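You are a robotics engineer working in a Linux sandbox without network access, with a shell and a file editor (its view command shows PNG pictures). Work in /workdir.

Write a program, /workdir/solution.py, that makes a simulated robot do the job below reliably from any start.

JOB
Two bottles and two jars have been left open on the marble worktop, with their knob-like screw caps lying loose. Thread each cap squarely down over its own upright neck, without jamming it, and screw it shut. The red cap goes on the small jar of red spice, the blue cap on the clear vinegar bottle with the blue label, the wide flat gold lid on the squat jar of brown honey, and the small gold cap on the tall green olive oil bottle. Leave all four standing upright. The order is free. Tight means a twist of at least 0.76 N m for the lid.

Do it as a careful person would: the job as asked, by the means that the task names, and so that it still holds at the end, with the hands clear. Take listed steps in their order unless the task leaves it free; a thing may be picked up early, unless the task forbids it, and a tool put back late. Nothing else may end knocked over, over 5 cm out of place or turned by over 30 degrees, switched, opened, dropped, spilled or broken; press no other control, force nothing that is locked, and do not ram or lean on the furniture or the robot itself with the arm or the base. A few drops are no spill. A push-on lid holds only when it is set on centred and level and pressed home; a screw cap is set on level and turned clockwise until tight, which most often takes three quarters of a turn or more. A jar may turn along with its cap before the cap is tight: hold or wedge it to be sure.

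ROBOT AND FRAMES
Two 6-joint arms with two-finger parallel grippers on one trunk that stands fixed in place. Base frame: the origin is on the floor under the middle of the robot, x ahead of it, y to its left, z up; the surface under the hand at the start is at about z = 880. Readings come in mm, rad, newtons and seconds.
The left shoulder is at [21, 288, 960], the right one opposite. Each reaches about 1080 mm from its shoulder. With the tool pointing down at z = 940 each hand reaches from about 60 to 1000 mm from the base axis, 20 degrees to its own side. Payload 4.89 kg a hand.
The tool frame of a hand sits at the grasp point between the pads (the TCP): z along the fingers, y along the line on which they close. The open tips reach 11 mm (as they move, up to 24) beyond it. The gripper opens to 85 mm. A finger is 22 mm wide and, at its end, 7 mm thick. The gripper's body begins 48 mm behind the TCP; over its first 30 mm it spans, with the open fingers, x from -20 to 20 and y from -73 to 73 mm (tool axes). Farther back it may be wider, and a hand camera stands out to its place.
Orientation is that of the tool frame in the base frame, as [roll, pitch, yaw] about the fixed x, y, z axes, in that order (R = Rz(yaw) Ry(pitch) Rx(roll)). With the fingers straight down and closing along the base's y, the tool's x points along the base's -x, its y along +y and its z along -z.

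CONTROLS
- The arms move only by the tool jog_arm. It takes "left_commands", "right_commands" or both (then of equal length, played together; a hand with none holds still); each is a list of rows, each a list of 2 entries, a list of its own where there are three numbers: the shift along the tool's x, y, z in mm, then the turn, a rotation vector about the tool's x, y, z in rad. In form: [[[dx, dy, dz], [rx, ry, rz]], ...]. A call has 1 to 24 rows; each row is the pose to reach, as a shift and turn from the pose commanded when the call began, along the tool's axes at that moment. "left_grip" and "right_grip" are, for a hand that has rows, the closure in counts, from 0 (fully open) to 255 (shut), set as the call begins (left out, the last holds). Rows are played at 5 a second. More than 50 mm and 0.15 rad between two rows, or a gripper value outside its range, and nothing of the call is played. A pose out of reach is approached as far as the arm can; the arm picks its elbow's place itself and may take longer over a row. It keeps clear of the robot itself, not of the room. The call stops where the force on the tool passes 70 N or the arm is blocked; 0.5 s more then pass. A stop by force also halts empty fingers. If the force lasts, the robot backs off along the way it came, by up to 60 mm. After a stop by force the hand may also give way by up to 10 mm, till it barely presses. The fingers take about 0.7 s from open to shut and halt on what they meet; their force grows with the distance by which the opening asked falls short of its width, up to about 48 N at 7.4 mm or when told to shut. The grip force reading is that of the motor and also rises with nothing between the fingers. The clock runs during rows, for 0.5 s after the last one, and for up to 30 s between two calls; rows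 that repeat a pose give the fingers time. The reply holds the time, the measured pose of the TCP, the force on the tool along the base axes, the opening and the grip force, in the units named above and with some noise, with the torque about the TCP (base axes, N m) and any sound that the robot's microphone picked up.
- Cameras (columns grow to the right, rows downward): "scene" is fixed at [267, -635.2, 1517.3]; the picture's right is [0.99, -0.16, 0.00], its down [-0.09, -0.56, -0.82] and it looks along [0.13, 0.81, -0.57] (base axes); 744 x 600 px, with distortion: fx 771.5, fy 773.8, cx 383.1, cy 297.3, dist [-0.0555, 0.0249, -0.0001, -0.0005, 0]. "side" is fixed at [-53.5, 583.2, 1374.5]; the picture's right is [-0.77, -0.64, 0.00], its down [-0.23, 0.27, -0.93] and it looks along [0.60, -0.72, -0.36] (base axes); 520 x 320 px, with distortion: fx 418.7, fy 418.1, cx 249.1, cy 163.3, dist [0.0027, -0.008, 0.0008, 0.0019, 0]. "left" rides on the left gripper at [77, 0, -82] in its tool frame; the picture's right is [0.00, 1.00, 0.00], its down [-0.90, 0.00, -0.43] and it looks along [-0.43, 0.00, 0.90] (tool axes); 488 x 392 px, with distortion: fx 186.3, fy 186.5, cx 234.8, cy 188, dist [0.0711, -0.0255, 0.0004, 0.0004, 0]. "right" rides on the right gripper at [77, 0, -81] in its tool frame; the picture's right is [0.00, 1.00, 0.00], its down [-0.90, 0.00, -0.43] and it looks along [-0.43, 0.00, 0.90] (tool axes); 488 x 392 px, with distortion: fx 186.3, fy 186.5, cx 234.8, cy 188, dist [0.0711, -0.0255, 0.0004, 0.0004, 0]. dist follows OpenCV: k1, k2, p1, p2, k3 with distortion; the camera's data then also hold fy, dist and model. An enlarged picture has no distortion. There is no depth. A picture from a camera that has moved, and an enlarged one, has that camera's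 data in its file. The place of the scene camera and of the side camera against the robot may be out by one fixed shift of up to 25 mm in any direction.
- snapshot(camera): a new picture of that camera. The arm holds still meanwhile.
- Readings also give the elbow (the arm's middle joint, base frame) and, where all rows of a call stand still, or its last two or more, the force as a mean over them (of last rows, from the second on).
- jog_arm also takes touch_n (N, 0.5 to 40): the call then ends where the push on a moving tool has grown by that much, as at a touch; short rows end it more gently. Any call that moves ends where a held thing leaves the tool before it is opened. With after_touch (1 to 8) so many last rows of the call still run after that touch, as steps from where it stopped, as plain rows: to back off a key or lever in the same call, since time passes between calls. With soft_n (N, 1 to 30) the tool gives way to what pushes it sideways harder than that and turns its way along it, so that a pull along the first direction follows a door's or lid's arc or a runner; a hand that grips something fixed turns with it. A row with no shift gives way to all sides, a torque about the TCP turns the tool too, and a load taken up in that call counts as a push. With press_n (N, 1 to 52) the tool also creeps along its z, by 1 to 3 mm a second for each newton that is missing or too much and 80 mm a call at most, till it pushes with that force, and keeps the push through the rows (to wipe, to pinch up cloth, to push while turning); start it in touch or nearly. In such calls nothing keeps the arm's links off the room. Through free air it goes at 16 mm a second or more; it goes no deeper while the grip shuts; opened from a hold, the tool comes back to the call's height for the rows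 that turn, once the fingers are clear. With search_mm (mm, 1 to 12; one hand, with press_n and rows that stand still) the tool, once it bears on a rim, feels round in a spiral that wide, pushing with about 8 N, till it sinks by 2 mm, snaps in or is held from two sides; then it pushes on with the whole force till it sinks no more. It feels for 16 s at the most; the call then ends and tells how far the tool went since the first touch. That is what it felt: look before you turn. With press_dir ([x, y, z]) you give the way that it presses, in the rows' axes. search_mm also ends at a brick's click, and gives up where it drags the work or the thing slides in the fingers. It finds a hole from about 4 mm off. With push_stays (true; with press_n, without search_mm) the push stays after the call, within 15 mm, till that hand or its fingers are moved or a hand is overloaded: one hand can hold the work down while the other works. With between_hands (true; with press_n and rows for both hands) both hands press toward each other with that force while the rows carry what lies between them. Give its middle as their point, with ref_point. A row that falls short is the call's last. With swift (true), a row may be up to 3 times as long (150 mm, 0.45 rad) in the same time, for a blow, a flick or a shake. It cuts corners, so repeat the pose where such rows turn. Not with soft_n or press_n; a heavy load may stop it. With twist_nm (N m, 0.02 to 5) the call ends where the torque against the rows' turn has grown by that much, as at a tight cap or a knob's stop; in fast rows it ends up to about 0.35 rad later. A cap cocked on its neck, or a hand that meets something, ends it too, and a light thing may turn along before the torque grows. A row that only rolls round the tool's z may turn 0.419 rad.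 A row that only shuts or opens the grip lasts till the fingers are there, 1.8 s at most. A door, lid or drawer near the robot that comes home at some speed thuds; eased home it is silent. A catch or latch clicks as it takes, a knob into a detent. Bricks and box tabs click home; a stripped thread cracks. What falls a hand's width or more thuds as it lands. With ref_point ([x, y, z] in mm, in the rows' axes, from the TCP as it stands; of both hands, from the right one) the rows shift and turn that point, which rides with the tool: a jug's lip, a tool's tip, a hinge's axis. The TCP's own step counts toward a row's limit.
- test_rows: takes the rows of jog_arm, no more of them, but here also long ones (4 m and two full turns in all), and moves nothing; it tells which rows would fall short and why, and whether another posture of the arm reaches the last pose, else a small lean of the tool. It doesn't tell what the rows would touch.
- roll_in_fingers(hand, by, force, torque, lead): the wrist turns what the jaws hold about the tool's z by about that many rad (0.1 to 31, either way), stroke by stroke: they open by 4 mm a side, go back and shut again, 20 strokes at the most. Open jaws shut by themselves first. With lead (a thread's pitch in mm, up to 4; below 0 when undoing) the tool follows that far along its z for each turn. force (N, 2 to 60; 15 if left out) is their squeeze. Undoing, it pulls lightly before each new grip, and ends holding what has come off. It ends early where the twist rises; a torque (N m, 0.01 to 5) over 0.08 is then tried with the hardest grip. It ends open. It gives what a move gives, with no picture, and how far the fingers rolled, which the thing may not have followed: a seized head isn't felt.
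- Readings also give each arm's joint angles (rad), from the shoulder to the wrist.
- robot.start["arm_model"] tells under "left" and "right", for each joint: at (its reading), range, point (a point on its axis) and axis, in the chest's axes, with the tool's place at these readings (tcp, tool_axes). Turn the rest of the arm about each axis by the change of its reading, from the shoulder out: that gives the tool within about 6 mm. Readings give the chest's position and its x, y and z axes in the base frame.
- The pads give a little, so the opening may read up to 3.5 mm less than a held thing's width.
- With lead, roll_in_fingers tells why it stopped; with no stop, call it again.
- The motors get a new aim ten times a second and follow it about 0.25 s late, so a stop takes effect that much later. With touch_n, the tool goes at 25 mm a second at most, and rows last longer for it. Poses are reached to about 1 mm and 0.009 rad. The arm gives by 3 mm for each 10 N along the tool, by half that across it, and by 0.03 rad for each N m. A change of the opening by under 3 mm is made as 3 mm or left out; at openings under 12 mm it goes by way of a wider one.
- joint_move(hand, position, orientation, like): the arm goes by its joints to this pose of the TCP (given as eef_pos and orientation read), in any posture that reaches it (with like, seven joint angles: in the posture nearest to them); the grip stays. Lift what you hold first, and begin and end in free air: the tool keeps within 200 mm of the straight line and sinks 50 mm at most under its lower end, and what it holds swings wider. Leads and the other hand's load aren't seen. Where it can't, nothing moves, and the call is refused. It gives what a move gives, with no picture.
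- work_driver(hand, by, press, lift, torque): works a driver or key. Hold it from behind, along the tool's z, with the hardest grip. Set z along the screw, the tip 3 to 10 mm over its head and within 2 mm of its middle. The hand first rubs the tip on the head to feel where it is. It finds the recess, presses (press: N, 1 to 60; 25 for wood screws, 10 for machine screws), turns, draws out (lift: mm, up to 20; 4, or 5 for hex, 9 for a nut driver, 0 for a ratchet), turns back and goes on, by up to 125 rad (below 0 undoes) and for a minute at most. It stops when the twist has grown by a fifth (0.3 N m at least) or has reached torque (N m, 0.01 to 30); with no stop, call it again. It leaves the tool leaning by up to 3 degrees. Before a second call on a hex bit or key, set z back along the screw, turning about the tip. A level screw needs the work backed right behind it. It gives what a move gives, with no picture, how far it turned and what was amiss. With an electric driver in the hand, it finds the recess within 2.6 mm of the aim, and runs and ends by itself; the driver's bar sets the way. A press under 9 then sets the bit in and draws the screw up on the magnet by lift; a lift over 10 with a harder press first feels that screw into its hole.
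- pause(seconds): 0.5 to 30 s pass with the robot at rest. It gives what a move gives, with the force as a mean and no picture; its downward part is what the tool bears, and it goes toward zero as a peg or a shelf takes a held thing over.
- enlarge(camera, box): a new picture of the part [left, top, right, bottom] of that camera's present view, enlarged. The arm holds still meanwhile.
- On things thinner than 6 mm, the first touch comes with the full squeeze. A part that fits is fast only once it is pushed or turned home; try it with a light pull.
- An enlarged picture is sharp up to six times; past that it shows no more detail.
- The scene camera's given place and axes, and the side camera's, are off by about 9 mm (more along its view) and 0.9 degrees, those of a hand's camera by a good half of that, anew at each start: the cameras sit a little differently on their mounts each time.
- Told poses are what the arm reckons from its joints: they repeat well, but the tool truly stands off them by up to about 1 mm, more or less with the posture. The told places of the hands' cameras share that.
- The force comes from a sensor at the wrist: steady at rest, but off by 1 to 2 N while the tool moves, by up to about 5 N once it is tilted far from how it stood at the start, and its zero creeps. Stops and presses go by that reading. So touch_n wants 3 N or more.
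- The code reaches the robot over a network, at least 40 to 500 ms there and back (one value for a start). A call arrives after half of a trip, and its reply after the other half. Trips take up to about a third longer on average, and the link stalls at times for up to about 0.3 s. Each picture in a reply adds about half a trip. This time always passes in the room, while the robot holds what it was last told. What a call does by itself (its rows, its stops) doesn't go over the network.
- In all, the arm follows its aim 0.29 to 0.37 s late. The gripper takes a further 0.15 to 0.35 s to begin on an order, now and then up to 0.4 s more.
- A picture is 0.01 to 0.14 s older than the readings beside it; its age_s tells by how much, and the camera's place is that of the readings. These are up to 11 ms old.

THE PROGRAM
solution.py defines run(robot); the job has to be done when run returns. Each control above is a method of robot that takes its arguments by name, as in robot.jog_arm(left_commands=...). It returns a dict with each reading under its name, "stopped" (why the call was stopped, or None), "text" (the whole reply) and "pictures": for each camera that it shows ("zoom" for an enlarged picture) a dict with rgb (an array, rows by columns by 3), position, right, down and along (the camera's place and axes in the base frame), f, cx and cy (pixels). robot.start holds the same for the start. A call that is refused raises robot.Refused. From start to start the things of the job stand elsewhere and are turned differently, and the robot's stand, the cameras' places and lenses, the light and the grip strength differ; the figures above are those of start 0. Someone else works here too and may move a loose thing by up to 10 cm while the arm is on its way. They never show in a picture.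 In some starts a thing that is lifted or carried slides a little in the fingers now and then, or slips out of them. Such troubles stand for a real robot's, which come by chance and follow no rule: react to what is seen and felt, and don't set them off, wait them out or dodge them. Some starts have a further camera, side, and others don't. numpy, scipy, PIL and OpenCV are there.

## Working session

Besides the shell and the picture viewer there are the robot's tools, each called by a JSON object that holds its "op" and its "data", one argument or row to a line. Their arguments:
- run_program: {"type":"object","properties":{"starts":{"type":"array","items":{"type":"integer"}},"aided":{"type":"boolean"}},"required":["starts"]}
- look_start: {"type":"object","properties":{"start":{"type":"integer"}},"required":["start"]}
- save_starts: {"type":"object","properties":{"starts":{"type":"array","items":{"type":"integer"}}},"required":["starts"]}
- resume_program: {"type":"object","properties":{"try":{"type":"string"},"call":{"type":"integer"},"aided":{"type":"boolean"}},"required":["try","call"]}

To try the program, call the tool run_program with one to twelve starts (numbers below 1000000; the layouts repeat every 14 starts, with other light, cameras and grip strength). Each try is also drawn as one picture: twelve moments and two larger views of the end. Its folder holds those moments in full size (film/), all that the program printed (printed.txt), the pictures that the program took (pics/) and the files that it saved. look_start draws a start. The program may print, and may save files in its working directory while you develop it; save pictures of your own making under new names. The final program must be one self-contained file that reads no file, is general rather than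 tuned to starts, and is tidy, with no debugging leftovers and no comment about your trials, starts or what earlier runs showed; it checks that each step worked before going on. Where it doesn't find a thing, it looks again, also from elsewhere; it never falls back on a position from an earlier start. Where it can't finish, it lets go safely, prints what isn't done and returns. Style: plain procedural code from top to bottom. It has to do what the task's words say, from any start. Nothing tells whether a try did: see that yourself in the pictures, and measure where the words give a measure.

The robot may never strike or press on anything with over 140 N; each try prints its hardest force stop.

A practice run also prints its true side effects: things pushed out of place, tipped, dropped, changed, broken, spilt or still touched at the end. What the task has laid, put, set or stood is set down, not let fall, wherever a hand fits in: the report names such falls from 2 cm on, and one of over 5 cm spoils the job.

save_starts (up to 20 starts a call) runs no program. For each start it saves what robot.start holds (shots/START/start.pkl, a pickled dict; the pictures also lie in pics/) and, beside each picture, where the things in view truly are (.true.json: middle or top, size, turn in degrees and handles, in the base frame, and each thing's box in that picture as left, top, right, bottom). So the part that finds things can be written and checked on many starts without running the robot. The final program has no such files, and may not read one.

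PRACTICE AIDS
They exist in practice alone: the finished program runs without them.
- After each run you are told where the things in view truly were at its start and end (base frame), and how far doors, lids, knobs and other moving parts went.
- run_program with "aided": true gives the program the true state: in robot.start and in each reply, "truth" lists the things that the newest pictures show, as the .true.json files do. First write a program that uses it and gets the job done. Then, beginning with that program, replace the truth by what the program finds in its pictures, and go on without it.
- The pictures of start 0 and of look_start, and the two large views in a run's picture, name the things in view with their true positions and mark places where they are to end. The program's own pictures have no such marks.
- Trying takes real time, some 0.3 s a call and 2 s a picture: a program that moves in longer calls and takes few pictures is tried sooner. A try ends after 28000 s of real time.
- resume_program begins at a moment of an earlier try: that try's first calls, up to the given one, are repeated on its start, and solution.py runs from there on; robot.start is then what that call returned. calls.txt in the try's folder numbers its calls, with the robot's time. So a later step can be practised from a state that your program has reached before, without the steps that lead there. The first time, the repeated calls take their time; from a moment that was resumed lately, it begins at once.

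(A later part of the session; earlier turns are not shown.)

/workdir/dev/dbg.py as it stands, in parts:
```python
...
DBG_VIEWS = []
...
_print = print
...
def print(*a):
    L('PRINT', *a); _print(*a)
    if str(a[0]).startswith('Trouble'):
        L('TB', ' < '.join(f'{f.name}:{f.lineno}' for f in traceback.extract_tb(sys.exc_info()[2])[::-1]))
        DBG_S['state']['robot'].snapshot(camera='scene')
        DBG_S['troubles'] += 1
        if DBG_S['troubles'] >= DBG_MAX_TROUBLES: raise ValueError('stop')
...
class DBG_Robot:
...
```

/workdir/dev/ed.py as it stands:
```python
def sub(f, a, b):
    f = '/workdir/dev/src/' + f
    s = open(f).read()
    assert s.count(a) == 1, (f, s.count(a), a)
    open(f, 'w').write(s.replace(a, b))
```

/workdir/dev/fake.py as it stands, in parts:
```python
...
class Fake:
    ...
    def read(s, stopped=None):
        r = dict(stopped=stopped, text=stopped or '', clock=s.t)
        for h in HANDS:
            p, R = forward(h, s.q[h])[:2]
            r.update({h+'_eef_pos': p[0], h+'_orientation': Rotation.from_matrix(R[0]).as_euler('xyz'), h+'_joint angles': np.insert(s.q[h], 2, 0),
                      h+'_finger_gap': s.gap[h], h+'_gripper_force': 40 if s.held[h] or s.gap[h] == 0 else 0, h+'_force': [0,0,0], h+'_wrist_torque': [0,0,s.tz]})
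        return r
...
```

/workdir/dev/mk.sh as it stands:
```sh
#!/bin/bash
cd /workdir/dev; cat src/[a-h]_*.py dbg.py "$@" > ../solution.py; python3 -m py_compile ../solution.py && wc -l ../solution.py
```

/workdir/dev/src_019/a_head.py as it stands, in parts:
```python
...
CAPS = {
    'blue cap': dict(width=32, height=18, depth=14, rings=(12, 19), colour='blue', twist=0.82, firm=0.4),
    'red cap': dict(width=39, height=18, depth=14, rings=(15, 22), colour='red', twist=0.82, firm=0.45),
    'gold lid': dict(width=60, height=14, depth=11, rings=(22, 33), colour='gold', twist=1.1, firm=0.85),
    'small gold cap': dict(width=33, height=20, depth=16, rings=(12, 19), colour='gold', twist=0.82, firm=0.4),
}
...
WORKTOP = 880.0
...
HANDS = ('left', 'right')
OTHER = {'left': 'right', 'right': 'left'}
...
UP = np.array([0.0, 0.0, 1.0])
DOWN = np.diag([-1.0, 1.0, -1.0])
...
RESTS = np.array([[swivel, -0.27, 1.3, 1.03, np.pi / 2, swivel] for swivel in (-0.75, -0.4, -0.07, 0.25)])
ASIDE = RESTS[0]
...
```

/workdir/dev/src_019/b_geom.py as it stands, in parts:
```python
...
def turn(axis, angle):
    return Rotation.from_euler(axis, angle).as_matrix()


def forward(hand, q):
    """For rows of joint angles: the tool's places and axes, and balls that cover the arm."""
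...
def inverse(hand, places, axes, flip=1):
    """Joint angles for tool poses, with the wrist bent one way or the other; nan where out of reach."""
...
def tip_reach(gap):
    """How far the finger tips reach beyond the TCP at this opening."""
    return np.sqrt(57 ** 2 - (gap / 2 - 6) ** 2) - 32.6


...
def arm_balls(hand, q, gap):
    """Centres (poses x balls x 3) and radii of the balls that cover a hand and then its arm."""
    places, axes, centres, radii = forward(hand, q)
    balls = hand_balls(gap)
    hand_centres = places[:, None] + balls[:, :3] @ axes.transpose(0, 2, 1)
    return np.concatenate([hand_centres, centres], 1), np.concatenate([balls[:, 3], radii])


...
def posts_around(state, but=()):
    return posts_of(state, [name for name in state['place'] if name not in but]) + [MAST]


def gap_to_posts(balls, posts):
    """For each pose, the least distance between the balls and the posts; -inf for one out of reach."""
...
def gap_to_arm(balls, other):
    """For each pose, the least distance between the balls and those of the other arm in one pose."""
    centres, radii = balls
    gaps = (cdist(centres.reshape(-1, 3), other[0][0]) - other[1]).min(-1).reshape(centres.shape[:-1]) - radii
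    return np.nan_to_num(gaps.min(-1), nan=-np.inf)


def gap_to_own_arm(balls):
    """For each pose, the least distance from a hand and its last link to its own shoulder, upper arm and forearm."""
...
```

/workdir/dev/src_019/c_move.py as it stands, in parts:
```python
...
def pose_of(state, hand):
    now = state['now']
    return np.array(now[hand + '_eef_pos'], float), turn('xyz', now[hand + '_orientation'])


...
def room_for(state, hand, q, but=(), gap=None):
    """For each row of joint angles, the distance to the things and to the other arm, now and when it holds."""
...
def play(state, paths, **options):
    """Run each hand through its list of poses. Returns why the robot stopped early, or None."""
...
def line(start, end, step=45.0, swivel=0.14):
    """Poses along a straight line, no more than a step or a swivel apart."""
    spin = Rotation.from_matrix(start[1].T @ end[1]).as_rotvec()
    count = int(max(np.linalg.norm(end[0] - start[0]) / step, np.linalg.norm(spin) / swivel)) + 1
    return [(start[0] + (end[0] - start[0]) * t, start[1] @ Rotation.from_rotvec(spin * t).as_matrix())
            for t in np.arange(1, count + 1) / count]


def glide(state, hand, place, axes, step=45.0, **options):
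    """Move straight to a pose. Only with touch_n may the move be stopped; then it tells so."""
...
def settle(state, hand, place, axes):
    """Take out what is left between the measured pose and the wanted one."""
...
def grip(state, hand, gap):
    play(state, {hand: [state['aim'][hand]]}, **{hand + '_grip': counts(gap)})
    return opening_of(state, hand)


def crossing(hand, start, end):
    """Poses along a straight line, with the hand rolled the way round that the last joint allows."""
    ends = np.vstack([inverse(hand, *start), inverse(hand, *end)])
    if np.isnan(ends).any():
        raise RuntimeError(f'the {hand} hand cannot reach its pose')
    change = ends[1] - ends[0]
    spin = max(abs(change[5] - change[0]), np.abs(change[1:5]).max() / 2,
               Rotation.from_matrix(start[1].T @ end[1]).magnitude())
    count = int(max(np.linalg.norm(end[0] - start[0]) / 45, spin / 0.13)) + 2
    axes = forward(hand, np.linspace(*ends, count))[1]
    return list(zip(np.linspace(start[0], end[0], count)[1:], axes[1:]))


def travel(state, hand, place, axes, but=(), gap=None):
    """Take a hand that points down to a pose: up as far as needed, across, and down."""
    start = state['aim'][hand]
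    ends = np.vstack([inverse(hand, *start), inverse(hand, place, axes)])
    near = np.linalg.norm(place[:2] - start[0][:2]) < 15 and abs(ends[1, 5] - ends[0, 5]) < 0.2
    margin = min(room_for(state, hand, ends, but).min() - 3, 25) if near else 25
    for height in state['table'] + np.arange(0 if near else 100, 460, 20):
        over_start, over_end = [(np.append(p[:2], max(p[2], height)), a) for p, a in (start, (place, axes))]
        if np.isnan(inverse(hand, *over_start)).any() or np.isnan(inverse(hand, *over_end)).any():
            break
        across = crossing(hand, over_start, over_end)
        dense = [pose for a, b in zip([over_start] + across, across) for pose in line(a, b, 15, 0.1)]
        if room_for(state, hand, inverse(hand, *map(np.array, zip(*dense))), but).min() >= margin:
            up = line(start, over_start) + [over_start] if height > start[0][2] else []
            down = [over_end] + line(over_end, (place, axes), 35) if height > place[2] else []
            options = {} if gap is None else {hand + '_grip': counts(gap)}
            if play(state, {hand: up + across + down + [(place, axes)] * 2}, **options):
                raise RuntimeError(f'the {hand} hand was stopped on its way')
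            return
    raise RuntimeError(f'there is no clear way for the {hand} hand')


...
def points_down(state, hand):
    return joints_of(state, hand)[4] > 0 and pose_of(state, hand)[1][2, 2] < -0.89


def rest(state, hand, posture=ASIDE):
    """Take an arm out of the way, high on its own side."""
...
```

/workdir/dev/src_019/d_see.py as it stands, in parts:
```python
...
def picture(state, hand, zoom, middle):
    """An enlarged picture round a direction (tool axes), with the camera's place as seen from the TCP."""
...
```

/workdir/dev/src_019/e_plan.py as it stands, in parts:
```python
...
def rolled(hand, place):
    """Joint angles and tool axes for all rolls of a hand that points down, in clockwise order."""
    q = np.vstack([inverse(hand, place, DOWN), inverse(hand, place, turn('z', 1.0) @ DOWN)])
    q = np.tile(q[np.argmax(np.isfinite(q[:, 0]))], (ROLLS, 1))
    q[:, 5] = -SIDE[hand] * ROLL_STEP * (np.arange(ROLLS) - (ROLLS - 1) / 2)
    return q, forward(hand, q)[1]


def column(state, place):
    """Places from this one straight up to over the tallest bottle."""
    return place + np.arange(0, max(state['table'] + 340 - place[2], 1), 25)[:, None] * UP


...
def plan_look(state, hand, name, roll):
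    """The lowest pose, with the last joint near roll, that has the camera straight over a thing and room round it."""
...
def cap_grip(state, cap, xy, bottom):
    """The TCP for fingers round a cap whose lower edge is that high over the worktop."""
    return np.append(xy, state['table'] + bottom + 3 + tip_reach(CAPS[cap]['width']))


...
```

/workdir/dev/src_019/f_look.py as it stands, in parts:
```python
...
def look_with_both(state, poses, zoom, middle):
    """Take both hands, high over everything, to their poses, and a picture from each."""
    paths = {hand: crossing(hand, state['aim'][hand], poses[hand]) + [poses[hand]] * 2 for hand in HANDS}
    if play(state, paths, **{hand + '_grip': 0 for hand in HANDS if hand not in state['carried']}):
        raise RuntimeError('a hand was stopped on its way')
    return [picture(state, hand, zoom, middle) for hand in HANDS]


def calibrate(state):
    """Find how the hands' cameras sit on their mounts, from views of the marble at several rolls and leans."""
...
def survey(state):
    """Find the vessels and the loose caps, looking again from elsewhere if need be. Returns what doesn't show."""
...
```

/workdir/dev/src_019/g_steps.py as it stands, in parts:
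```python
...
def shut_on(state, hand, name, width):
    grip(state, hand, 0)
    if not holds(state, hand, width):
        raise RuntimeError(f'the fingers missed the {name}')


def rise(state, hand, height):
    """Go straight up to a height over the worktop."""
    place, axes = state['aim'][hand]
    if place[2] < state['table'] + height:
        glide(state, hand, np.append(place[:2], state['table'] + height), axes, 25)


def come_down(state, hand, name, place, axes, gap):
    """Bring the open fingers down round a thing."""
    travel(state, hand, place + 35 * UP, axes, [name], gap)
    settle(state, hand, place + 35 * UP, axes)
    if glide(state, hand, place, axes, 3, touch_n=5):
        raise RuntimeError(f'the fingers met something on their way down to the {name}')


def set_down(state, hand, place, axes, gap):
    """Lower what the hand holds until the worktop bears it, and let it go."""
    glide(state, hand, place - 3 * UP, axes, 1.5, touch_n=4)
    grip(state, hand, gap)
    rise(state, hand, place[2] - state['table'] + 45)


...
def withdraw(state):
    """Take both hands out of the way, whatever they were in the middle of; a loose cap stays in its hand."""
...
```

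```bash
cd /workdir/dev; cat > t10.py <<'EOF'
for f in ('a_head','b_geom'): exec(open(f'/workdir/dev/src/{f}.py').read())
np.set_printoptions(suppress=True,linewidth=200,precision=0)
for hand,q,res in [('right',[1.17,0.49,1.43,2.77,2.6,0.65],'REF'),('right',[1.17,0.52,1.48,2.84,2.6,-2.49],'REF'),('left',[0.62,-0.1,2.08,3.25,2.44,-2.64],'OTHER'),
  ('right',[1.0,0.3,1.53,2.64,2.45,-2.15],'ok'),('right',[1.01,0.38,1.34,2.52,2.33,0.5],'ok'),('left',[0.33,-0.14,1.86,2.73,2.14,-2.06],'ok'),('left',[0.93,-0.14,1.82,-0.34,-2.59,-2.75],'ok'),('right',[1.21,-0.34,1.96,-0.38,-2.57,-2.78],'ok'),('right',[1.15,0.22,1.62,0.14,-2.53,0.1],'ok')]:
    c,r=b=arm_balls(hand,q,85); c=c[0]
    n=len(r); hand_i=np.r_[:n-37,n-6:n]; arm=np.r_[n-37:n-14]
    g=np.linalg.norm(c[hand_i,None]-c[None,arm],axis=-1)-r[hand_i,None]-r[arm]
    i,j=np.unravel_index(g.argmin(),g.shape)
    oth={k:round(gap_to_arm(b,arm_balls(OTHER[hand],RESTS[k],32))[0]) for k in (0,2)}
    print(res,q,'own',round(g.min()),hand_i[i]-n,arm[j]-n,oth,'tcp',forward(hand,q)[0][0],'z',(100*forward(hand,q)[1][0][:,2]),'w3',c[-6],'w2',c[-11],'w1',c[-15])
EOF
python3 t10.py; grep -E "PLAN" ../runs/019_start3[34]/log.txt
```

```text
REF [1.17, 0.49, 1.43, 2.77, 2.6, 0.65] own 23 -82 -15 {0: -8, 2: 71} tcp [ 412.  222. 1194.] z [ 94.   2. -34.] w3 [ 165.  216. 1283.] w2 [ 158.  156. 1201.] w1 [ 275.  106. 1201.]
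REF [1.17, 0.52, 1.48, 2.84, 2.6, -2.49] own 22 -66 -15 {0: -13, 2: 64} tcp [ 411.  221. 1157.] z [ 94.   2. -34.] w3 [ 165.  216. 1247.] w2 [ 158.  155. 1166.] w1 [ 275.  105. 1166.]
OTHER [0.62, -0.1, 2.08, 3.25, 2.44, -2.64] own 38 -89 -15 {0: 270, 2: 329} tcp [ 493.  173. 1276.] z [ 95.  26. -19.] w3 [ 246.  104. 1326.] w2 [ 240.  127. 1227.] w1 [ 314.  230. 1227.]
ok [1.0, 0.3, 1.53, 2.64, 2.45, -2.15] own 36 -59 -15 {0: 80, 2: 88} tcp [ 474.  128. 1232.] z [ 90.  -3. -44.] w3 [ 239.  135. 1347.] w2 [ 220.   77. 1266.] w1 [ 327.    8. 1266.]
ok [1.01, 0.38, 1.34, 2.52, 2.33, 0.5] own 48 -2 -15 {0: 79, 2: 34} tcp [ 482.  190. 1246.] z [ 86.   7. -51.] w3 [ 256.  171. 1378.] w2 [ 237.  113. 1296.] w1 [ 344.   45. 1296.]
ok [0.33, -0.14, 1.86, 2.73, 2.14, -2.06] own 59 -3 -15 {0: 377, 2: 363} tcp [ 583.  237. 1299.] z [ 85.  28. -45.] w3 [ 361.  164. 1416.] w2 [ 327.  187. 1323.] w1 [ 368.  307. 1323.]
ok [0.93, -0.14, 1.82, -0.34, -2.59, -2.75] own 22 -46 -15 {0: 198, 2: 273} tcp [ 358.  142. 1193.] z [ 96.  13. -23.] w3 [ 105.  107. 1253.] w2 [ 150.   75. 1338.] w1 [ 252.  151. 1338.]
ok [1.21, -0.34, 1.96, -0.38, -2.57, -2.78] own 24 -50 -15 {0: 256, 2: 287} tcp [ 241. -138. 1196.] z [ 96.  16. -23.] w3 [ -11. -181. 1255.] w2 [  23. -139. 1341.] w1 [ 142. -184. 1341.]
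ok [1.15, 0.22, 1.62, 0.14, -2.53, 0.1] own 12 -55 -15 {0: 79, 2: 149} tcp [ 362.   97. 1153.] z [98. 19. -7.] w3 [ 105.   49. 1173.] w2 [ 130.   64. 1270.] w1 [ 246.   12. 1270.]
../runs/019_start33/log.txt:PLAN vinegar bottle right: 86 az-50 t4 u1 h75 n21 w-0.4 [ 0.96  0.28  1.54  0.18 -1.66  0.01]
../runs/019_start33/log.txt:PLAN spice jar left: 78 az20 t8 u1 h56 n21 w-0.75 [ 0.62 -0.44  2.15 -0.01 -1.84  0.04]
../runs/019_start33/log.txt:PLAN oil bottle left: 78 az1 t20 u-1 h160 n21 w-0.07 [1.17 0.49 1.43 2.77 2.6  0.65]
../runs/019_start33/log.txt:PLAN oil bottle left: 74 az1 t20 u1 h160 n21 w-0.07 [ 1.17  0.52  1.48  2.84  2.6  -2.49]
../runs/019_start33/log.txt:PLAN oil bottle left: 72 az91 t13 u1 h160 n21 w-0.75 [ 0.39  0.48  1.2  -0.47 -0.43 -0.53]
../runs/019_start33/log.txt:PLAN honey jar right: 73 az-10 t8 u1 h56 n15 w-0.75 [ 0.83 -0.37  2.12 -0.   -2.22  0.11]
../runs/019_start34/log.txt:PLAN vinegar bottle right: 84 az-70 t4 u1 h125 n21 w-0.4 [ 0.94  0.5   1.22  0.08 -1.29 -0.02]
../runs/019_start34/log.txt:PLAN spice jar left: 78 az10 t8 u1 h56 n21 w-0.75 [ 0.71 -0.46  2.16 -0.03 -2.1   0.08]
../runs/019_start34/log.txt:PLAN oil bottle right: 85 az8 t13 u1 h125 n21 w-0.75 [ 0.93 -0.11  2.41  3.42  2.6  -2.75]
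../runs/019_start34/log.txt:PLAN oil bottle right: 85 az8 t13 u-1 h90 n21 w-0.75 [ 0.93 -0.14  1.82 -0.34 -2.59 -2.75]
../runs/019_start34/log.txt:PLAN honey jar None
../runs/019_start34/log.txt:PLAN honey jar left: 72 az20 t8 u1 h56 n15 w-0.75 [ 0.81 -0.09  1.9   0.09 -2.03  0.07]
```

```bash
cd /workdir/dev; cat > x2.py <<'EOF'

def run(robot):
    robot = DBG_Robot(robot)
    state = dict(robot=robot, now=robot.start, table=WORKTOP, mount=None, trimmed=set(), home={}, missing=[], place={},
                 capped=set(), tight=set(), carried={}, hold=None, failed={hand: [] for hand in HANDS})
    state['aim'] = {hand: pose_of(state, hand) for hand in HANDS}
    hand = 'right'
    def caps():
        r = robot.snapshot(camera=hand); q = robot.snapshot(camera='scene')
        return {int(round(sorted(t['size'])[1] if t.get('tilt', 0) < 30 else max(t['size']))): (np.array(t['centre']), t.get('tilt', 0)) for t in q['truth'] + r['truth'] if t['name'] == 'lid'}
    grip(state, hand, 60); rise(state, hand, 200)
    rng = np.random.default_rng(0)
    for cap, home in (('blue cap', (380, -230)), ('red cap', (380, -140)), ('small gold cap', (380, -230)), ('gold lid', (380, -160))):
        w = CAPS[cap]['width']
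        for h, v in ((80, 0), (130, 20), (130, 45), (200, 20), (320, 20), (320, 45)):
            c = caps().get(w)
            if c is None or 20 < c[1] < 160 or not 310 < c[0][0] < 420 or c[0][1] < -360: break
            p = cap_grip(state, cap, c[0][:2], 0); axes = turn('z', 1.57) @ DOWN
            glide(state, hand, p + 170 * UP, axes); grip(state, hand, w + 16); glide(state, hand, p, axes, 20); grip(state, hand, 0)
            rise(state, hand, 80)
            glide(state, hand, np.array([*home, 880 + h]), axes, 30)
            rows = [(state['aim'][hand][0] + np.array([0, -0.7, 0.7]) * v * k, axes) for k in (1, 2, 3)]
            play(state, {hand: rows}, right_grip=0)
            robot.pause(seconds=3)
            glide(state, hand, np.array([*home, 1150]), axes)
            _print(cap, h, v, caps().get(w))
        c = caps().get(w)
        if c is not None and not 20 < c[1] < 160 and 310 < c[0][0] < 420 and c[0][1] > -360:
            p = cap_grip(state, cap, c[0][:2], 0)
            glide(state, hand, p + 170 * UP, axes); grip(state, hand, w + 16); glide(state, hand, p, axes, 20); grip(state, hand, 0); rise(state, hand, 80)
            glide(state, hand, np.array([320, -330 if w < 34 else -280, 960]), axes); glide(state, hand, np.array([320, -330 if w < 34 else -280, p[2] + 2]), axes, 10); grip(state, hand, 85); rise(state, hand, 200)
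EOF
./mk.sh x2.py; sed -n 45,52p ../runs/019_start28/calls.txt; grep -n "pick_cap" ../runs/019_start29/log.txt | head -12 | cut -c1-150
```

```text
1350 ../solution.py
45 91.8 s enlarge
46 97.0 s jog_arm
47 98.6 s jog_arm
48 99.1 s enlarge
49 104.7 s jog_arm
50 105.2 s enlarge
51 110.7 s jog_arm
52 112.2 s jog_arm
78:C 58 110.2 pick_cap/sight/travel   (l F1 g85) R[332.9, -259.4, 994.9] y1.04 F[0.3, -0.3, 0.6] T0.0 g85.1/0  
79:C 59 111.6 pick_cap/sight/settle/glide   (l F1 g85) R[332.1, -259.9, 996.0] y1.04 F[0.6, -0.3, 0.0] T-0.02 g85.1/0  
80:C 60 113.1 pick_cap/sight/settle/glide   (l F1 g85) R[331.7, -259.0, 994.9] y1.05 F[0.3, -0.4, 0.3] T0.0 g85.1/0  
81:C 61 114.5 pick_cap/sight/settle/glide   (l F1 g85) R[331.7, -259.0, 995.7] y1.04 F[0.2, 0.1, 0.7] T-0.01 g85.1/0  
82:C 62 None pick_cap/sight/picture {'camera': 'right'}   
84:C 63 117.4 pick_cap/come_down/travel {'right_grip': 111}  (l F1 g85) R[370.7, -199.8, 942.3] y1.23 F[-0.1, 0.0, 0.8] T0.01 g48.1/0  
85:C 64 119.0 pick_cap/come_down/settle/glide   (l F0 g85) R[369.7, -200.1, 941.0] y1.23 F[0.3, 0.1, 0.5] T0.02 g48.1/0  
86:C 65 120.4 pick_cap/come_down/settle/glide   (l F0 g85) R[369.7, -200.0, 941.1] y1.23 F[0.1, 0.0, 0.5] T0.02 g48.1/0  
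87:C 66 124.0 pick_cap/come_down/glide {'touch_n': 5}  (l F0 g85) R[369.9, -199.8, 906.9] y1.23 F[0.1, 0.1, 0.9] T0.0 g48.1/0  
88:C 67 126.5 pick_cap/shut_on/grip {'right_grip': 255}  (l F0 g85) R[369.9, -199.8, 907.2] y1.23 F[0.3, 0.2, 1.6] T0.01 g31.1/42  
89:C 68 128.0 pick_cap/rise/glide   (l F0 g85) R[370.6, -200.8, 950.0] y1.23 F[0.1, -0.3, -0.4] T-0.01 g31.1/42  
181:C 148 306.6 pick_cap/sight/travel   L[450.3, -33.5, 968.7] y-2.88 F[0.2, -0.3, 0.9] T0.02 g85.1/0 (r F0 g85)  
```

```bash
cd /workdir/dev; sed -i "s/axes = turn('z', 1.57) @ DOWN/axes = DOWN/" x2.py; ./mk.sh x2.py
```

```text
1350 ../solution.py
```

{"op": "resume_program", "data": {
  "try": "019_start29",
  "call": 62,
  "aided": true
}}

```text
start 29: the program ran to its end; ended at 454 s after 198 calls; force stops 1, the hardest at 70 N; side effects: olive oil/cap is still touched; spice/cap was dropped, not set down; olive oil/cap was dropped, not set down; vinegar/cap was dropped, not set down; picture: runs/021_start29/film.png
truly, at the start (base frame, mm): spice jar middle [459.0, -149.0, 930.0], turned 146.0 degrees; honey jar middle [511.0, -24.0, 928.0], turned 99.0 degrees; bottle of white vinegar middle [521.0, -358.0, 996.0], turned -21.0 degrees; olive oil bottle middle [529.0, 199.0, 1024.0], turned -112.0 degrees; lid middle [380.0, 170.0, 890.0], turned 90.0 degrees; lid middle [380.0, 50.0, 887.0], turned 90.0 degrees; lid middle [370.0, -60.0, 889.0], turned 90.0 degrees
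truly, at the end (base frame, mm): spice jar middle [459.0, -149.0, 930.0], turned 146.0 degrees; honey jar middle [511.0, -24.0, 928.0], turned 99.0 degrees; bottle of white vinegar middle [521.0, -358.0, 996.0], turned -21.0 degrees; olive oil bottle middle [529.0, 199.0, 1024.0], turned -112.0 degrees; lid middle [482.0, -216.0, 889.0], turned 38.0 degrees; lid middle [344.0, -70.0, 889.0], turned -75.0 degrees; egg middle [630.0, -291.0, 904.0], turned 77.0 degrees; egg middle [629.0, -346.0, 904.0], turned 77.0 degrees; lid middle [380.0, 50.0, 887.0], turned 90.0 degrees; egg dish middle [665.0, -310.0, 894.0], turned 90.0 degrees; egg middle [696.0, -292.0, 904.0], turned 80.0 degrees; granite pestle middle [570.0, -485.0, 898.0], turned 90.0 degrees; egg middle [696.0, -345.0, 904.0], turned 78.0 degrees; lid middle [92.0, -141.0, 813.0], turned 60.0 degrees; granite mortar middle [657.0, -485.0, 913.0], turned 90.0 degrees
truly, parts that move: dial turns from 0 (shut) to 355 (open) degrees: 0 at the start, 0 to 0 on the way, 0 at the end; salt mill top turns from 0 (shut) to 360 (open) degrees: 0 at the start, 0 to 0 on the way, 0 at the end; pepper mill top turns from 0 (shut) to 360 (open) degrees: 0 at the start, 0 to 0 on the way, 0 at the end
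blue cap 80 0 (array([ 380., -209.,  889.]), 0)
blue cap 130 20 (array([ 331., -224.,  889.]), 180)
blue cap 130 45 (array([ 372., -294.,  889.]), 180)
blue cap 200 20 (array([ 384., -216.,  889.]), 0)
blue cap 320 20 (array([ 482., -216.,  889.]), 180)
red cap 80 0 (array([ 380., -140.,  889.]), 0)
red cap 130 20 (array([409., -47., 889.]), 180)
red cap 130 45 (array([ 379., -191.,  900.]), 90)
small gold cap 80 0 (array([ 380., -236.,  890.]), 0)
small gold cap 130 20 (array([ 375., -205.,  890.]), 0)
small gold cap 130 45 (array([ 369., -209.,  890.]), 0)
small gold cap 200 20 (array([ 367., -258.,  890.]), 0)
small gold cap 320 20 (array([ 377., -235.,  890.]), 0)
small gold cap 320 45 (array([  92., -141.,  813.]), 90)
```

```bash
cd /workdir/dev; grep -E "^TRIM|^MOUNT" ../runs/019_start29/log.txt; cat > x3.py <<'EOF'

def cap_pose(state, cap, xy, axes, lean, on_edge):
    halves = np.array([CAPS[cap]['height'], CAPS[cap]['width']])[::-1 if on_edge else 1] / 2
    depths = np.minimum(halves - 3 - 10 * abs(np.sin(lean)), 7)
    tips = np.append(xy, state['table'] + halves[0] - depths[0]) + np.sign(lean) * depths[1] * axes[:, 0]
    axes = axes @ turn('y', lean)
    return tips - tip_reach(CAPS[cap]['width']) * axes[:, 2], axes

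def run(robot):
    robot = DBG_Robot(robot)
    first = pickle.load(open('/workdir/runs/019_start29/views.pkl', 'rb')) if False else None
    state = dict(robot=robot, now=robot.start, table=WORKTOP, mount=None, trimmed=set(), home={}, missing=[], round=0,
                 place={}, capped=set(), tight=set(), carried={}, hold=None, failed={hand: [] for hand in HANDS})
    state['aim'] = {hand: pose_of(state, hand) for hand in HANDS}
    calibrate(state); survey(state); withdraw(state)
    def looks(tag):
        DBG_VIEWS.append(tag)
        for cap in CAPS:
            hand = 'left' if state['place'][cap][1] > 0 else 'right'
            rest(state, OTHER[hand])
            place, axes = plan_look(state, hand, cap, 0); travel(state, hand, place, axes); settle(state, hand, place, axes)
            picture(state, hand, 3, UP)
        withdraw(state)
        for y in (320, 180, 40):
            poses = {hand: (np.array([480, y - 450 * (hand == 'right'), state['table'] + 410]), DOWN) for hand in HANDS}
            look_with_both(state, poses, 1.4, (-0.1, 0, 1))
        withdraw(state)
    looks('upright')
    for on_edge in (False, True):
        for cap in CAPS:
            xy = state['place'][cap]; w = CAPS[cap]['width']
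            hand = 'left' if xy[1] > 0 else 'right'
            rest(state, OTHER[hand])
            best = []
            for axes in rolled(hand, cap_grip(state, cap, xy, 0))[1]:
                ps = [cap_pose(state, cap, xy, axes, l, False) for l in np.radians([45, 0, -45])]
                q = np.vstack([inverse(hand, column(state, p), a) for p, a in ps]); b = arm_balls(hand, q, w + 16)
                best.append((min(gap_to_posts(b, posts_around(state, [cap])).min(), np.nan_to_num(gap_to_own_arm(b).min(), nan=-9), 40) - 3 * abs(np.nan_to_num(q[0, 5])), axes))
            if not on_edge: state[cap] = max(best, key=lambda b: b[0])
            room, axes = state[cap]
            _print(cap, round(room), axes[:, 0].round(2))
            a, b = cap_pose(state, cap, xy, axes, np.pi / 4, on_edge), cap_pose(state, cap, xy, axes, -np.pi / 4, not on_edge)
            come_down(state, hand, cap, *a, w + 16); shut_on(state, hand, cap, w)
            glide(state, hand, a[0] + 30 * UP, a[1], 10); glide(state, hand, b[0] + 20 * UP, b[1])
            settle(state, hand, b[0] + 20 * UP, b[1])
            set_down(state, hand, *b, w + 10); rise(state, hand, 330)
            place, axes = forward(hand, ASIDE)[:2]; travel(state, hand, place[0], axes[0])
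        looks('inverted' if on_edge else 'edge')
    pickle.dump(DBG_VIEWS, open('views.pkl', 'wb'))
EOF
./mk.sh x3.py
```

```text
MOUNT [ -3.8884  -2.378  -12.398   -0.0044   0.0043   0.0015  -0.1088]
MOUNT [ 3.856  -0.7155 18.2871  0.0027  0.002  -0.0035 -0.2143]
TRIM left [ -4.396  -2.521 -12.466  -0.004   0.004   0.002  -0.109] [528.8 198.8] -0.4101584
TRIM right [ 3.714 -1.96  17.695  0.003  0.002 -0.004 -0.214] [ 521.  -357.8] -0.4101584
1368 ../solution.py
```

{"op": "run_program", "data": {
  "starts": [29],
  "aided": true
}}

```text
start 29: the program crashed; ended at 110 s after 62 calls; force stops 0; side effects: none; picture: runs/022_start29/film.png
truly, at the start (base frame, mm): spice jar middle [459.0, -149.0, 930.0], turned 146.0 degrees; honey jar middle [511.0, -24.0, 928.0], turned 99.0 degrees; bottle of white vinegar middle [521.0, -358.0, 996.0], turned -21.0 degrees; olive oil bottle middle [529.0, 199.0, 1024.0], turned -112.0 degrees; lid middle [380.0, 170.0, 890.0], turned 90.0 degrees; lid middle [380.0, 50.0, 887.0], turned 90.0 degrees; lid middle [370.0, -60.0, 889.0], turned 90.0 degrees
truly, at the end (base frame, mm): spice jar middle [459.0, -149.0, 930.0], turned 146.0 degrees; honey jar middle [511.0, -24.0, 928.0], turned 99.0 degrees; bottle of white vinegar middle [521.0, -358.0, 996.0], turned -21.0 degrees; olive oil bottle middle [529.0, 199.0, 1024.0], turned -112.0 degrees; salt mill top middle [610.0, -610.0, 1009.0], turned to 0.0 degrees (shut 0.0, open 360.0); pepper mill top middle [600.0, -690.0, 1009.0], turned to 0.0 degrees (shut 0.0, open 360.0)
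truly, parts that move: dial turns from 0 (shut) to 355 (open) degrees: 0 at the start, 0 to 0 on the way, 0 at the end; salt mill top turns from 0 (shut) to 360 (open) degrees: 0 at the start, 0 to 0 on the way, 0 at the end; pepper mill top turns from 0 (shut) to 360 (open) degrees: 0 at the start, 0 to 0 on the way, 0 at the end
blue cap 10 [-0.35  0.94  0.  ]
Traceback (most recent call last):
  File "solution.py", line 1362, in run
    come_down(state, hand, cap, *a, w + 16); shut_on(state, hand, cap, w)
    ~~~~~~~~~^^^^^^^^^^^^^^^^^^^^^^^^^^^^^^
  File "solution.py", line 920, in come_down
    travel(state, hand, place + 35 * UP, axes, [name], gap)
    ~~~~~~^^^^^^^^^^^^^^^^^^^^^^^^^^^^^^^^^^^^^^^^^^^^^^^^^
  File "solution.py", line 320, in travel
    if play(state, {hand: up + across + down + [(place, axes)] * 2}, **options):
       ~~~~^^^^^^^^^^^^^^^^^^^^^^^^^^^^^^^^^^^^^^^^^^^^^^^^^^^^^^^^^^^^^^^^^^^^
  File "solution.py", line 238, in play
    state['now'] = now = state['robot'].jog_arm(**rows, **options)
                         ~~~~~~~~~~~~~~~~~~~~~~^^^^^^^^^^^^^^^^^^^
  File "solution.py", line 1272, in call
    try: r = getattr(self.r, name)(**k)
             ~~~~~~~~~~~~~~~~~~~~~^^^^^
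Refused: row 11 steps farther than a row can; nothing moved
```

```bash
cd /workdir/dev; python3 - <<'EOF'
from ed import sub
sub('c_move.py', '''def crossing(hand, start, end):
    """Poses along a straight line, with the hand rolled the way round that the last joint allows."""
    ends = np.vstack([inverse(hand, *start), inverse(hand, *end)])
    if np.isnan(ends).any():
        raise RuntimeError(f'the {hand} hand cannot reach its pose')
    change = ends[1] - ends[0]
    spin = max(abs(change[5] - change[0]), np.abs(change[1:5]).max() / 2,
               Rotation.from_matrix(start[1].T @ end[1]).magnitude())
    count = int(max(np.linalg.norm(end[0] - start[0]) / 45, spin / 0.13)) + 2
''', '''def crossing(hand, start, end, step=45):
    """Poses along a straight line, with the hand rolled the way round that the last joint allows."""
    ends = np.vstack([inverse(hand, *start), inverse(hand, *end)])
    if np.isnan(ends).any():
        raise RuntimeError(f'the {hand} hand cannot reach its pose')
    turns = Rotation.from_matrix(forward(hand, np.linspace(*ends, 21))[1])
    spin = 20 * (turns[:-1].inv() * turns[1:]).magnitude().max()
    count = int(max(np.linalg.norm(end[0] - start[0]) / step, spin / 0.135)) + 2
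''')
sub('c_move.py', '''    margin = min(room_for(state, hand, ends, but).min() - 3, 25) if near else 25
''', '''    margin = min(room_for(state, hand, ends, but).min() - 3, 25) if near else 25
    step = 20 if hand in state['carried'] else 45
''')
sub('c_move.py', "across = crossing(hand, over_start, over_end)", "across = crossing(hand, over_start, over_end, step)")
sub('c_move.py', "up = line(start, over_start) + [over_start]", "up = line(start, over_start, step) + [over_start]")
sub('c_move.py', "line(over_end, (place, axes), 35) if", "line(over_end, (place, axes), 0.8 * step) if")
sub('c_move.py', "pose_of(state, hand)[1][2, 2] < -0.89", "pose_of(state, hand)[1][2, 2] < -0.65")
EOF
./mk.sh x3.py
```

```text
1368 ../solution.py
```

{"op": "run_program", "data": {
  "starts": [29],
  "aided": true
}}

```text
start 29: the program crashed; ended at 385 s after 167 calls; force stops 0; side effects: honey/cap is still touched; picture: runs/023_start29/film.png
truly, at the start (base frame, mm): spice jar middle [459.0, -149.0, 930.0], turned 146.0 degrees; honey jar middle [511.0, -24.0, 928.0], turned 99.0 degrees; bottle of white vinegar middle [521.0, -358.0, 996.0], turned -21.0 degrees; olive oil bottle middle [529.0, 199.0, 1024.0], turned -112.0 degrees; lid middle [380.0, 170.0, 890.0], turned 90.0 degrees; lid middle [380.0, 50.0, 887.0], turned 90.0 degrees; lid middle [370.0, -60.0, 889.0], turned 90.0 degrees
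truly, at the end (base frame, mm): 
truly, parts that move: dial turns from 0 (shut) to 355 (open) degrees: 0 at the start, 0 to 0 on the way, 0 at the end; salt mill top turns from 0 (shut) to 360 (open) degrees: 0 at the start, 0 to 0 on the way, 0 at the end; pepper mill top turns from 0 (shut) to 360 (open) degrees: 0 at the start, 0 to 0 on the way, 0 at the end
blue cap 10 [-0.35  0.94  0.  ]
red cap 14 [-0.36 -0.93 -0.  ]
gold lid 13 [-0.48  0.88 -0.  ]
small gold cap 30 [-0.06  1.   -0.  ]
blue cap 10 [-0.35  0.94  0.  ]
red cap 14 [-0.36 -0.93 -0.  ]
gold lid 13 [-0.48  0.88 -0.  ]
Traceback (most recent call last):
  File "solution.py", line 1362, in run
    come_down(state, hand, cap, *a, w + 16); shut_on(state, hand, cap, w)
                                             ~~~~~~~^^^^^^^^^^^^^^^^^^^^^
  File "solution.py", line 908, in shut_on
    raise RuntimeError(f'the fingers missed the {name}')
RuntimeError: the fingers missed the gold lid
```

```bash
cd /workdir/runs/023_start29; grep -E "shut_on|set_down|come_down/glide|^C [0-9]+ [0-9.]+ glide" log.txt | cut -c1-260; ls pics | tail -42 | grep png | tr '\n' ' '; grep -n picture log.txt | tail -22 | cut -c1-80
```

```text
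C 62 114.6 come_down/glide {'touch_n': 5}  (l F0 g85) R[374.9, -209.2, 907.3] y1.93 F[0.5, 0.0, 0.1] T0.02 g48.5/0  
C 63 117.1 shut_on/grip {'right_grip': 255}  (l F1 g85) R[374.9, -209.2, 907.1] y1.93 F[0.1, 0.1, 0.8] T-0.03 g31.1/41 blue:(371,-199,889,89,0) 
C 64 119.1 glide   (l F0 g85) R[374.2, -209.5, 937.1] y1.93 F[0.1, 0.0, -0.6] T-0.03 g31.1/42 blue!(370,-200,919,89,0) 
C 65 122.8 glide   (l F0 g85) R[365.1, -182.8, 926.6] y1.93 F[0.8, -0.2, -0.1] T-0.04 g31.1/42 blue:(371,-200,917,20,90) 
C 67 128.7 set_down/glide {'touch_n': 4}  (l F1 g85) R[364.2, -183.2, 906.2] y1.93 F[1.1, -0.3, 0.4] T-0.03 g31.1/42 blue!(371,-200,896,21,90) ["stopped in row 17 (right hand): the force on the tool changed by as much as was asked; the commanded pose now lies 
C 68 130.1 set_down/grip {'right_grip': 129}  (l F0 g85) R[364.1, -183.2, 906.2] y1.93 F[1.0, -0.3, 0.0] T-0.05 g42.5/0 blue:(370,-200,896,21,90) 
C 69 131.7 set_down/rise/glide   (l F0 g85) R[364.0, -183.2, 951.6] y1.93 F[0.5, 0.3, -0.3] T-0.06 g42.5/0  
C 73 148.3 come_down/glide {'touch_n': 5}  (l F0 g85) R[373.7, -51.8, 906.3] y-1.94 F[0.8, 0.3, -0.3] T-0.08 g55.1/0  
C 74 150.8 shut_on/grip {'right_grip': 255}  (l F0 g85) R[373.7, -51.8, 906.5] y-1.94 F[0.9, 0.3, -0.5] T-0.09 g38.9/42  
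C 75 152.9 glide   (l F1 g85) R[373.5, -52.0, 936.1] y-1.94 F[0.7, 0.6, -1.2] T-0.06 g38.9/41 red!(370,-60,919,90,0) 
C 76 156.5 glide   (l F0 g85) R[363.8, -76.3, 929.2] y-1.94 F[0.2, 0.1, 0.5] T0.02 g38.9/42 red:(370,-60,920,159,90) 
C 80 165.0 set_down/glide {'touch_n': 4}  (l F0 g85) R[364.0, -76.1, 908.7] y-1.95 F[0.7, -0.2, 1.1] T0.06 g38.9/41 red!(370,-59,900,158,90) ["stopped in row 17 (right hand): the force on the tool changed by as much as was asked; the commanded pose now lies on
C 81 166.7 set_down/grip {'right_grip': 108}  (l F0 g85) R[364.0, -76.1, 908.7] y-1.95 F[0.4, -0.3, 0.8] T0.07 g48.8/0 red:(370,-59,900,159,90) 
C 82 168.2 set_down/rise/glide   (l F0 g85) R[364.2, -76.0, 953.6] y-1.95 F[0.3, -0.5, 0.1] T0.05 g48.8/0  
C 88 186.9 come_down/glide {'touch_n': 5}  L[383.3, 44.7, 903.7] y2.07 F[-0.7, -0.1, -0.3] T-0.09 g76.2/0 (r F0 g49)  
C 89 189.4 shut_on/grip {'left_grip': 255}  L[383.4, 44.7, 904.0] y2.07 F[-0.6, 0.4, -0.6] T-0.04 g58.5/42 (r F1 g49)  
C 90 191.4 glide   L[383.3, 44.6, 934.1] y2.07 F[-0.9, 0.2, -0.9] T-0.12 g58.5/41 (r F1 g49) lid?[60.0!(380,50,917,90,0) 
C 91 195.1 glide   L[372.3, 65.5, 937.3] y2.07 F[0.9, 0.3, 1.3] T-0.06 g58.5/41 (r F0 g49) lid?[60.0!(380,51,931,29,90) 
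C 93 200.6 set_down/glide {'touch_n': 4}  L[371.7, 64.1, 916.2] y2.07 F[0.8, 1.2, 2.1] T-0.07 g58.5/42 (r F0 g49) lid?[60.0!(380,49,910,29,90) ["stopped in row 16 (left hand): the force on the tool changed by as much as was asked; the commanded pose now lies o
C 94 202.2 set_down/grip {'left_grip': 45}  L[371.7, 64.1, 916.1] y2.07 F[0.9, 0.7, 1.9] T-0.07 g70.3/0 (r F0 g49) lid?[60.0:(375,46,909,31,89) 
C 95 203.8 set_down/rise/glide   L[372.2, 64.1, 961.8] y2.07 F[1.2, 0.6, 1.1] T-0.1 g70.3/0 (r F0 g49) lid?[60.0:(376,47,910,29,90) 
C 100 220.8 come_down/glide {'touch_n': 5}  L[381.2, 159.9, 906.1] y1.62 F[-0.2, -0.6, 0.3] T-0.03 g49.6/0 (r F0 g49) lid?[60.0!(387,16,887,79,0) 
C 101 223.3 shut_on/grip {'left_grip': 255}  L[381.2, 159.9, 906.3] y1.62 F[-0.4, -0.8, 0.7] T-0.05 g32.6/42 (r F0 g49) gold:(381,170,890,90,0) 
C 102 225.3 glide   L[380.9, 159.9, 936.8] y1.62 F[0.0, -0.8, -0.3] T-0.04 g32.6/42 (r F0 g49) gold!(380,170,920,90,0) 
C 103 228.9 glide   L[379.0, 187.1, 926.6] y1.63 F[1.1, 0.9, 0.7] T-0.08 g32.6/42 (r F1 g49) gold:(380,171,916,0,90) 
C 106 236.0 set_down/glide {'touch_n': 4}  L[379.1, 187.0, 906.5] y1.63 F[1.1, 0.8, 1.2] T-0.07 g32.6/42 (r F1 g49) gold!(380,171,896,2,90) ["stopped in row 17 (left hand): the force on the tool changed by as much as was asked; the commanded pose now lies on t
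C 107 237.7 set_down/grip {'left_grip': 126}  L[379.0, 187.0, 906.5] y1.63 F[0.4, 1.1, 1.1] T-0.01 g43.3/0 (r F1 g49) gold:(375,170,896,3,90) 
C 108 239.3 set_down/rise/glide   L[378.7, 186.9, 951.8] y1.63 F[0.8, 0.7, 0.1] T-0.07 g43.3/0 (r F1 g49)  
C 141 312.6 come_down/glide {'touch_n': 5}  (l F0 g85) R[376.7, -216.9, 907.1] y1.93 F[0.2, -0.1, 0.0] T-0.01 g48.5/0  
C 142 314.8 shut_on/grip {'right_grip': 255}  (l F0 g85) R[376.7, -216.9, 907.2] y1.93 F[-0.1, -0.5, 0.1] T-0.03 g31.1/41 blue:(371,-200,896,21,90) 
C 143 316.8 glide   (l F1 g85) R[376.7, -216.7, 937.1] y1.93 F[0.7, -0.3, -0.7] T0.02 g31.1/42 blue!(370,-200,926,21,90) 
C 144 320.4 glide   (l F1 g85) R[366.8, -190.1, 927.4] y1.93 F[0.8, -0.6, -0.3] T-0.05 g31.1/41 blue!(371,-201,910,-48,179) 
C 145 324.6 set_down/glide {'touch_n': 4}  (l F1 g85) R[367.1, -189.9, 906.8] y1.93 F[0.8, -0.2, 0.9] T-0.04 g31.1/41 blue!(371,-200,889,-48,179) ["stopped in row 17 (right hand): the force on the tool changed by as much as was asked; the commanded pose now li
C 146 326.2 set_down/grip {'right_grip': 129}  (l F1 g85) R[367.0, -189.9, 906.8] y1.93 F[0.9, -0.1, 0.3] T-0.06 g42.2/0  
C 147 327.9 set_down/rise/glide   (l F1 g85) R[366.8, -190.1, 952.2] y1.93 F[0.4, -0.3, -1.0] T-0.02 g42.2/0  
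C 154 348.8 come_down/glide {'touch_n': 5}  (l F0 g85) R[375.9, -43.9, 909.2] y-1.93 F[0.7, -0.3, -0.5] T-0.09 g55.9/0  
C 155 350.6 shut_on/grip {'right_grip': 255}  (l F1 g85) R[375.9, -43.9, 909.2] y-1.93 F[0.8, -0.1, -0.6] T-0.08 g38.5/42  
C 156 352.6 glide   (l F1 g85) R[375.9, -43.8, 938.9] y-1.93 F[1.1, 0.1, -1.1] T-0.13 g38.5/42  
C 157 356.2 glide   (l F1 g85) R[366.4, -67.7, 927.2] y-1.93 F[0.2, -0.7, 0.6] T0.04 g38.5/42  
C 159 361.9 set_down/glide {'touch_n': 4}  (l F1 g85) R[367.8, -68.8, 905.8] y-1.94 F[1.1, -0.3, 1.4] T0.1 g38.5/42  ["stopped in row 17 (right hand): the force on the tool changed by as much as was asked; the commanded pose now lies on the row's line, as far 
C 160 363.4 set_down/grip {'right_grip': 108}  (l F1 g85) R[367.7, -68.8, 905.8] y-1.94 F[0.7, -0.4, 0.6] T0.08 g49.6/0  
C 161 365.0 set_down/rise/glide   (l F1 g85) R[367.0, -69.0, 951.7] y-1.94 F[0.2, -0.4, 0.1] T0.03 g49.6/0  
C 166 382.3 come_down/glide {'touch_n': 5}  L[388.0, 35.5, 917.4] y2.06 F[-0.8, -0.5, -0.2] T-0.09 g76.2/0 (r F1 g50)  
C 167 384.5 shut_on/grip {'left_grip': 255}  L[388.0, 35.2, 918.5] y2.07 F[1.0, 0.2, 4.4] T-0.08 g0.0/32 (r F0 g50)  
037_zoom.png 045_zoom.png 048_zoom.png 052_zoom.png 058_zoom.png 064_zoom.png 065_zoom.png 067_zoom.png 068_zoom.png 071_zoom.png 072_zoom.png 143_zoom.png 149_zoom.png 153_zoom.png 155_zoom.png 160_zoom.png 161_zoom.png 163_zoom.png 164_zoom.png 166_zoom.png 167_zoom.png 33:C 30 None survey/look_with_both/picture {'camera': 'left'}   
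34:C 31 None survey/look_with_both/picture {'camera': 'right'}   
48:C 37 None looks/picture {'camera': 'right'}   
50:C 39 None looks/picture {'camera': 'right'}   
53:C 42 None looks/picture {'camera': 'left'}   
58:C 47 None looks/picture {'camera': 'left'}   
62:C 51 None looks/look_with_both/picture {'camera': 'left'}   
63:C 52 None looks/look_with_both/picture {'camera': 'right'}   
65:C 54 None looks/look_with_both/picture {'camera': 'left'}   
66:C 55 None looks/look_with_both/picture {'camera': 'right'}   
68:C 57 None looks/look_with_both/picture {'camera': 'left'}   
69:C 58 None looks/look_with_both/picture {'camera': 'right'}   
126:C 115 None looks/picture {'camera': 'right'}   
131:C 120 None looks/picture {'camera': 'right'}   
134:C 123 None looks/picture {'camera': 'left'}   
136:C 125 None looks/picture {'camera': 'left'}   
140:C 129 None looks/look_with_both/picture {'camera': 'left'}   
141:C 130 None looks/look_with_both/picture {'camera': 'right'}   
143:C 132 None looks/look_with_both/picture {'camera': 'left'}   
144:C 133 None looks/look_with_both/picture {'camera': 'right'}   
146:C 135 None looks/look_with_both/picture {'camera': 'left'}   
147:C 136 None looks/look_with_both/picture {'camera': 'right'}   
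```

View /workdir/runs/023_start29/film.png

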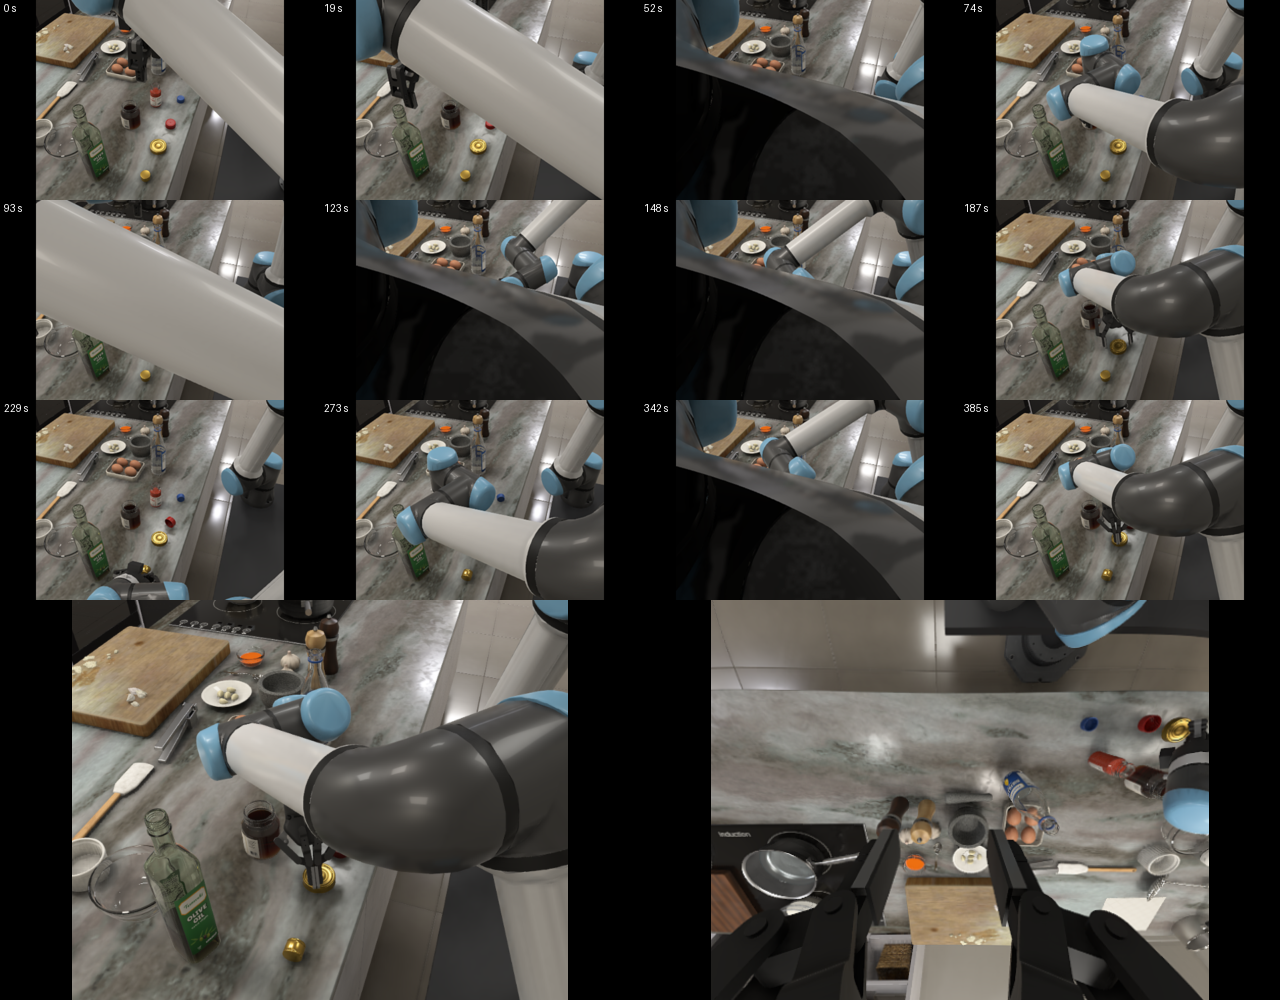

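```bash
cd /workdir/runs/023_start29/pics; python3 - <<'EOF'
from PIL import Image
ims=[Image.open(f'{n}_zoom.png') for n in ('045','048','052','058','143','149','153','155')]
print(ims[0].size)
w,h=ims[0].size
S=Image.new('RGB',(4*330,2*300))
for i,im in enumerate(ims): S.paste(im.crop((w//2-165,h//2-150,w//2+165,h//2+150)),(i%4*330,i//4*300))
S.save('/tmp/a.png')
EOF
```

```text
(488, 392)
```

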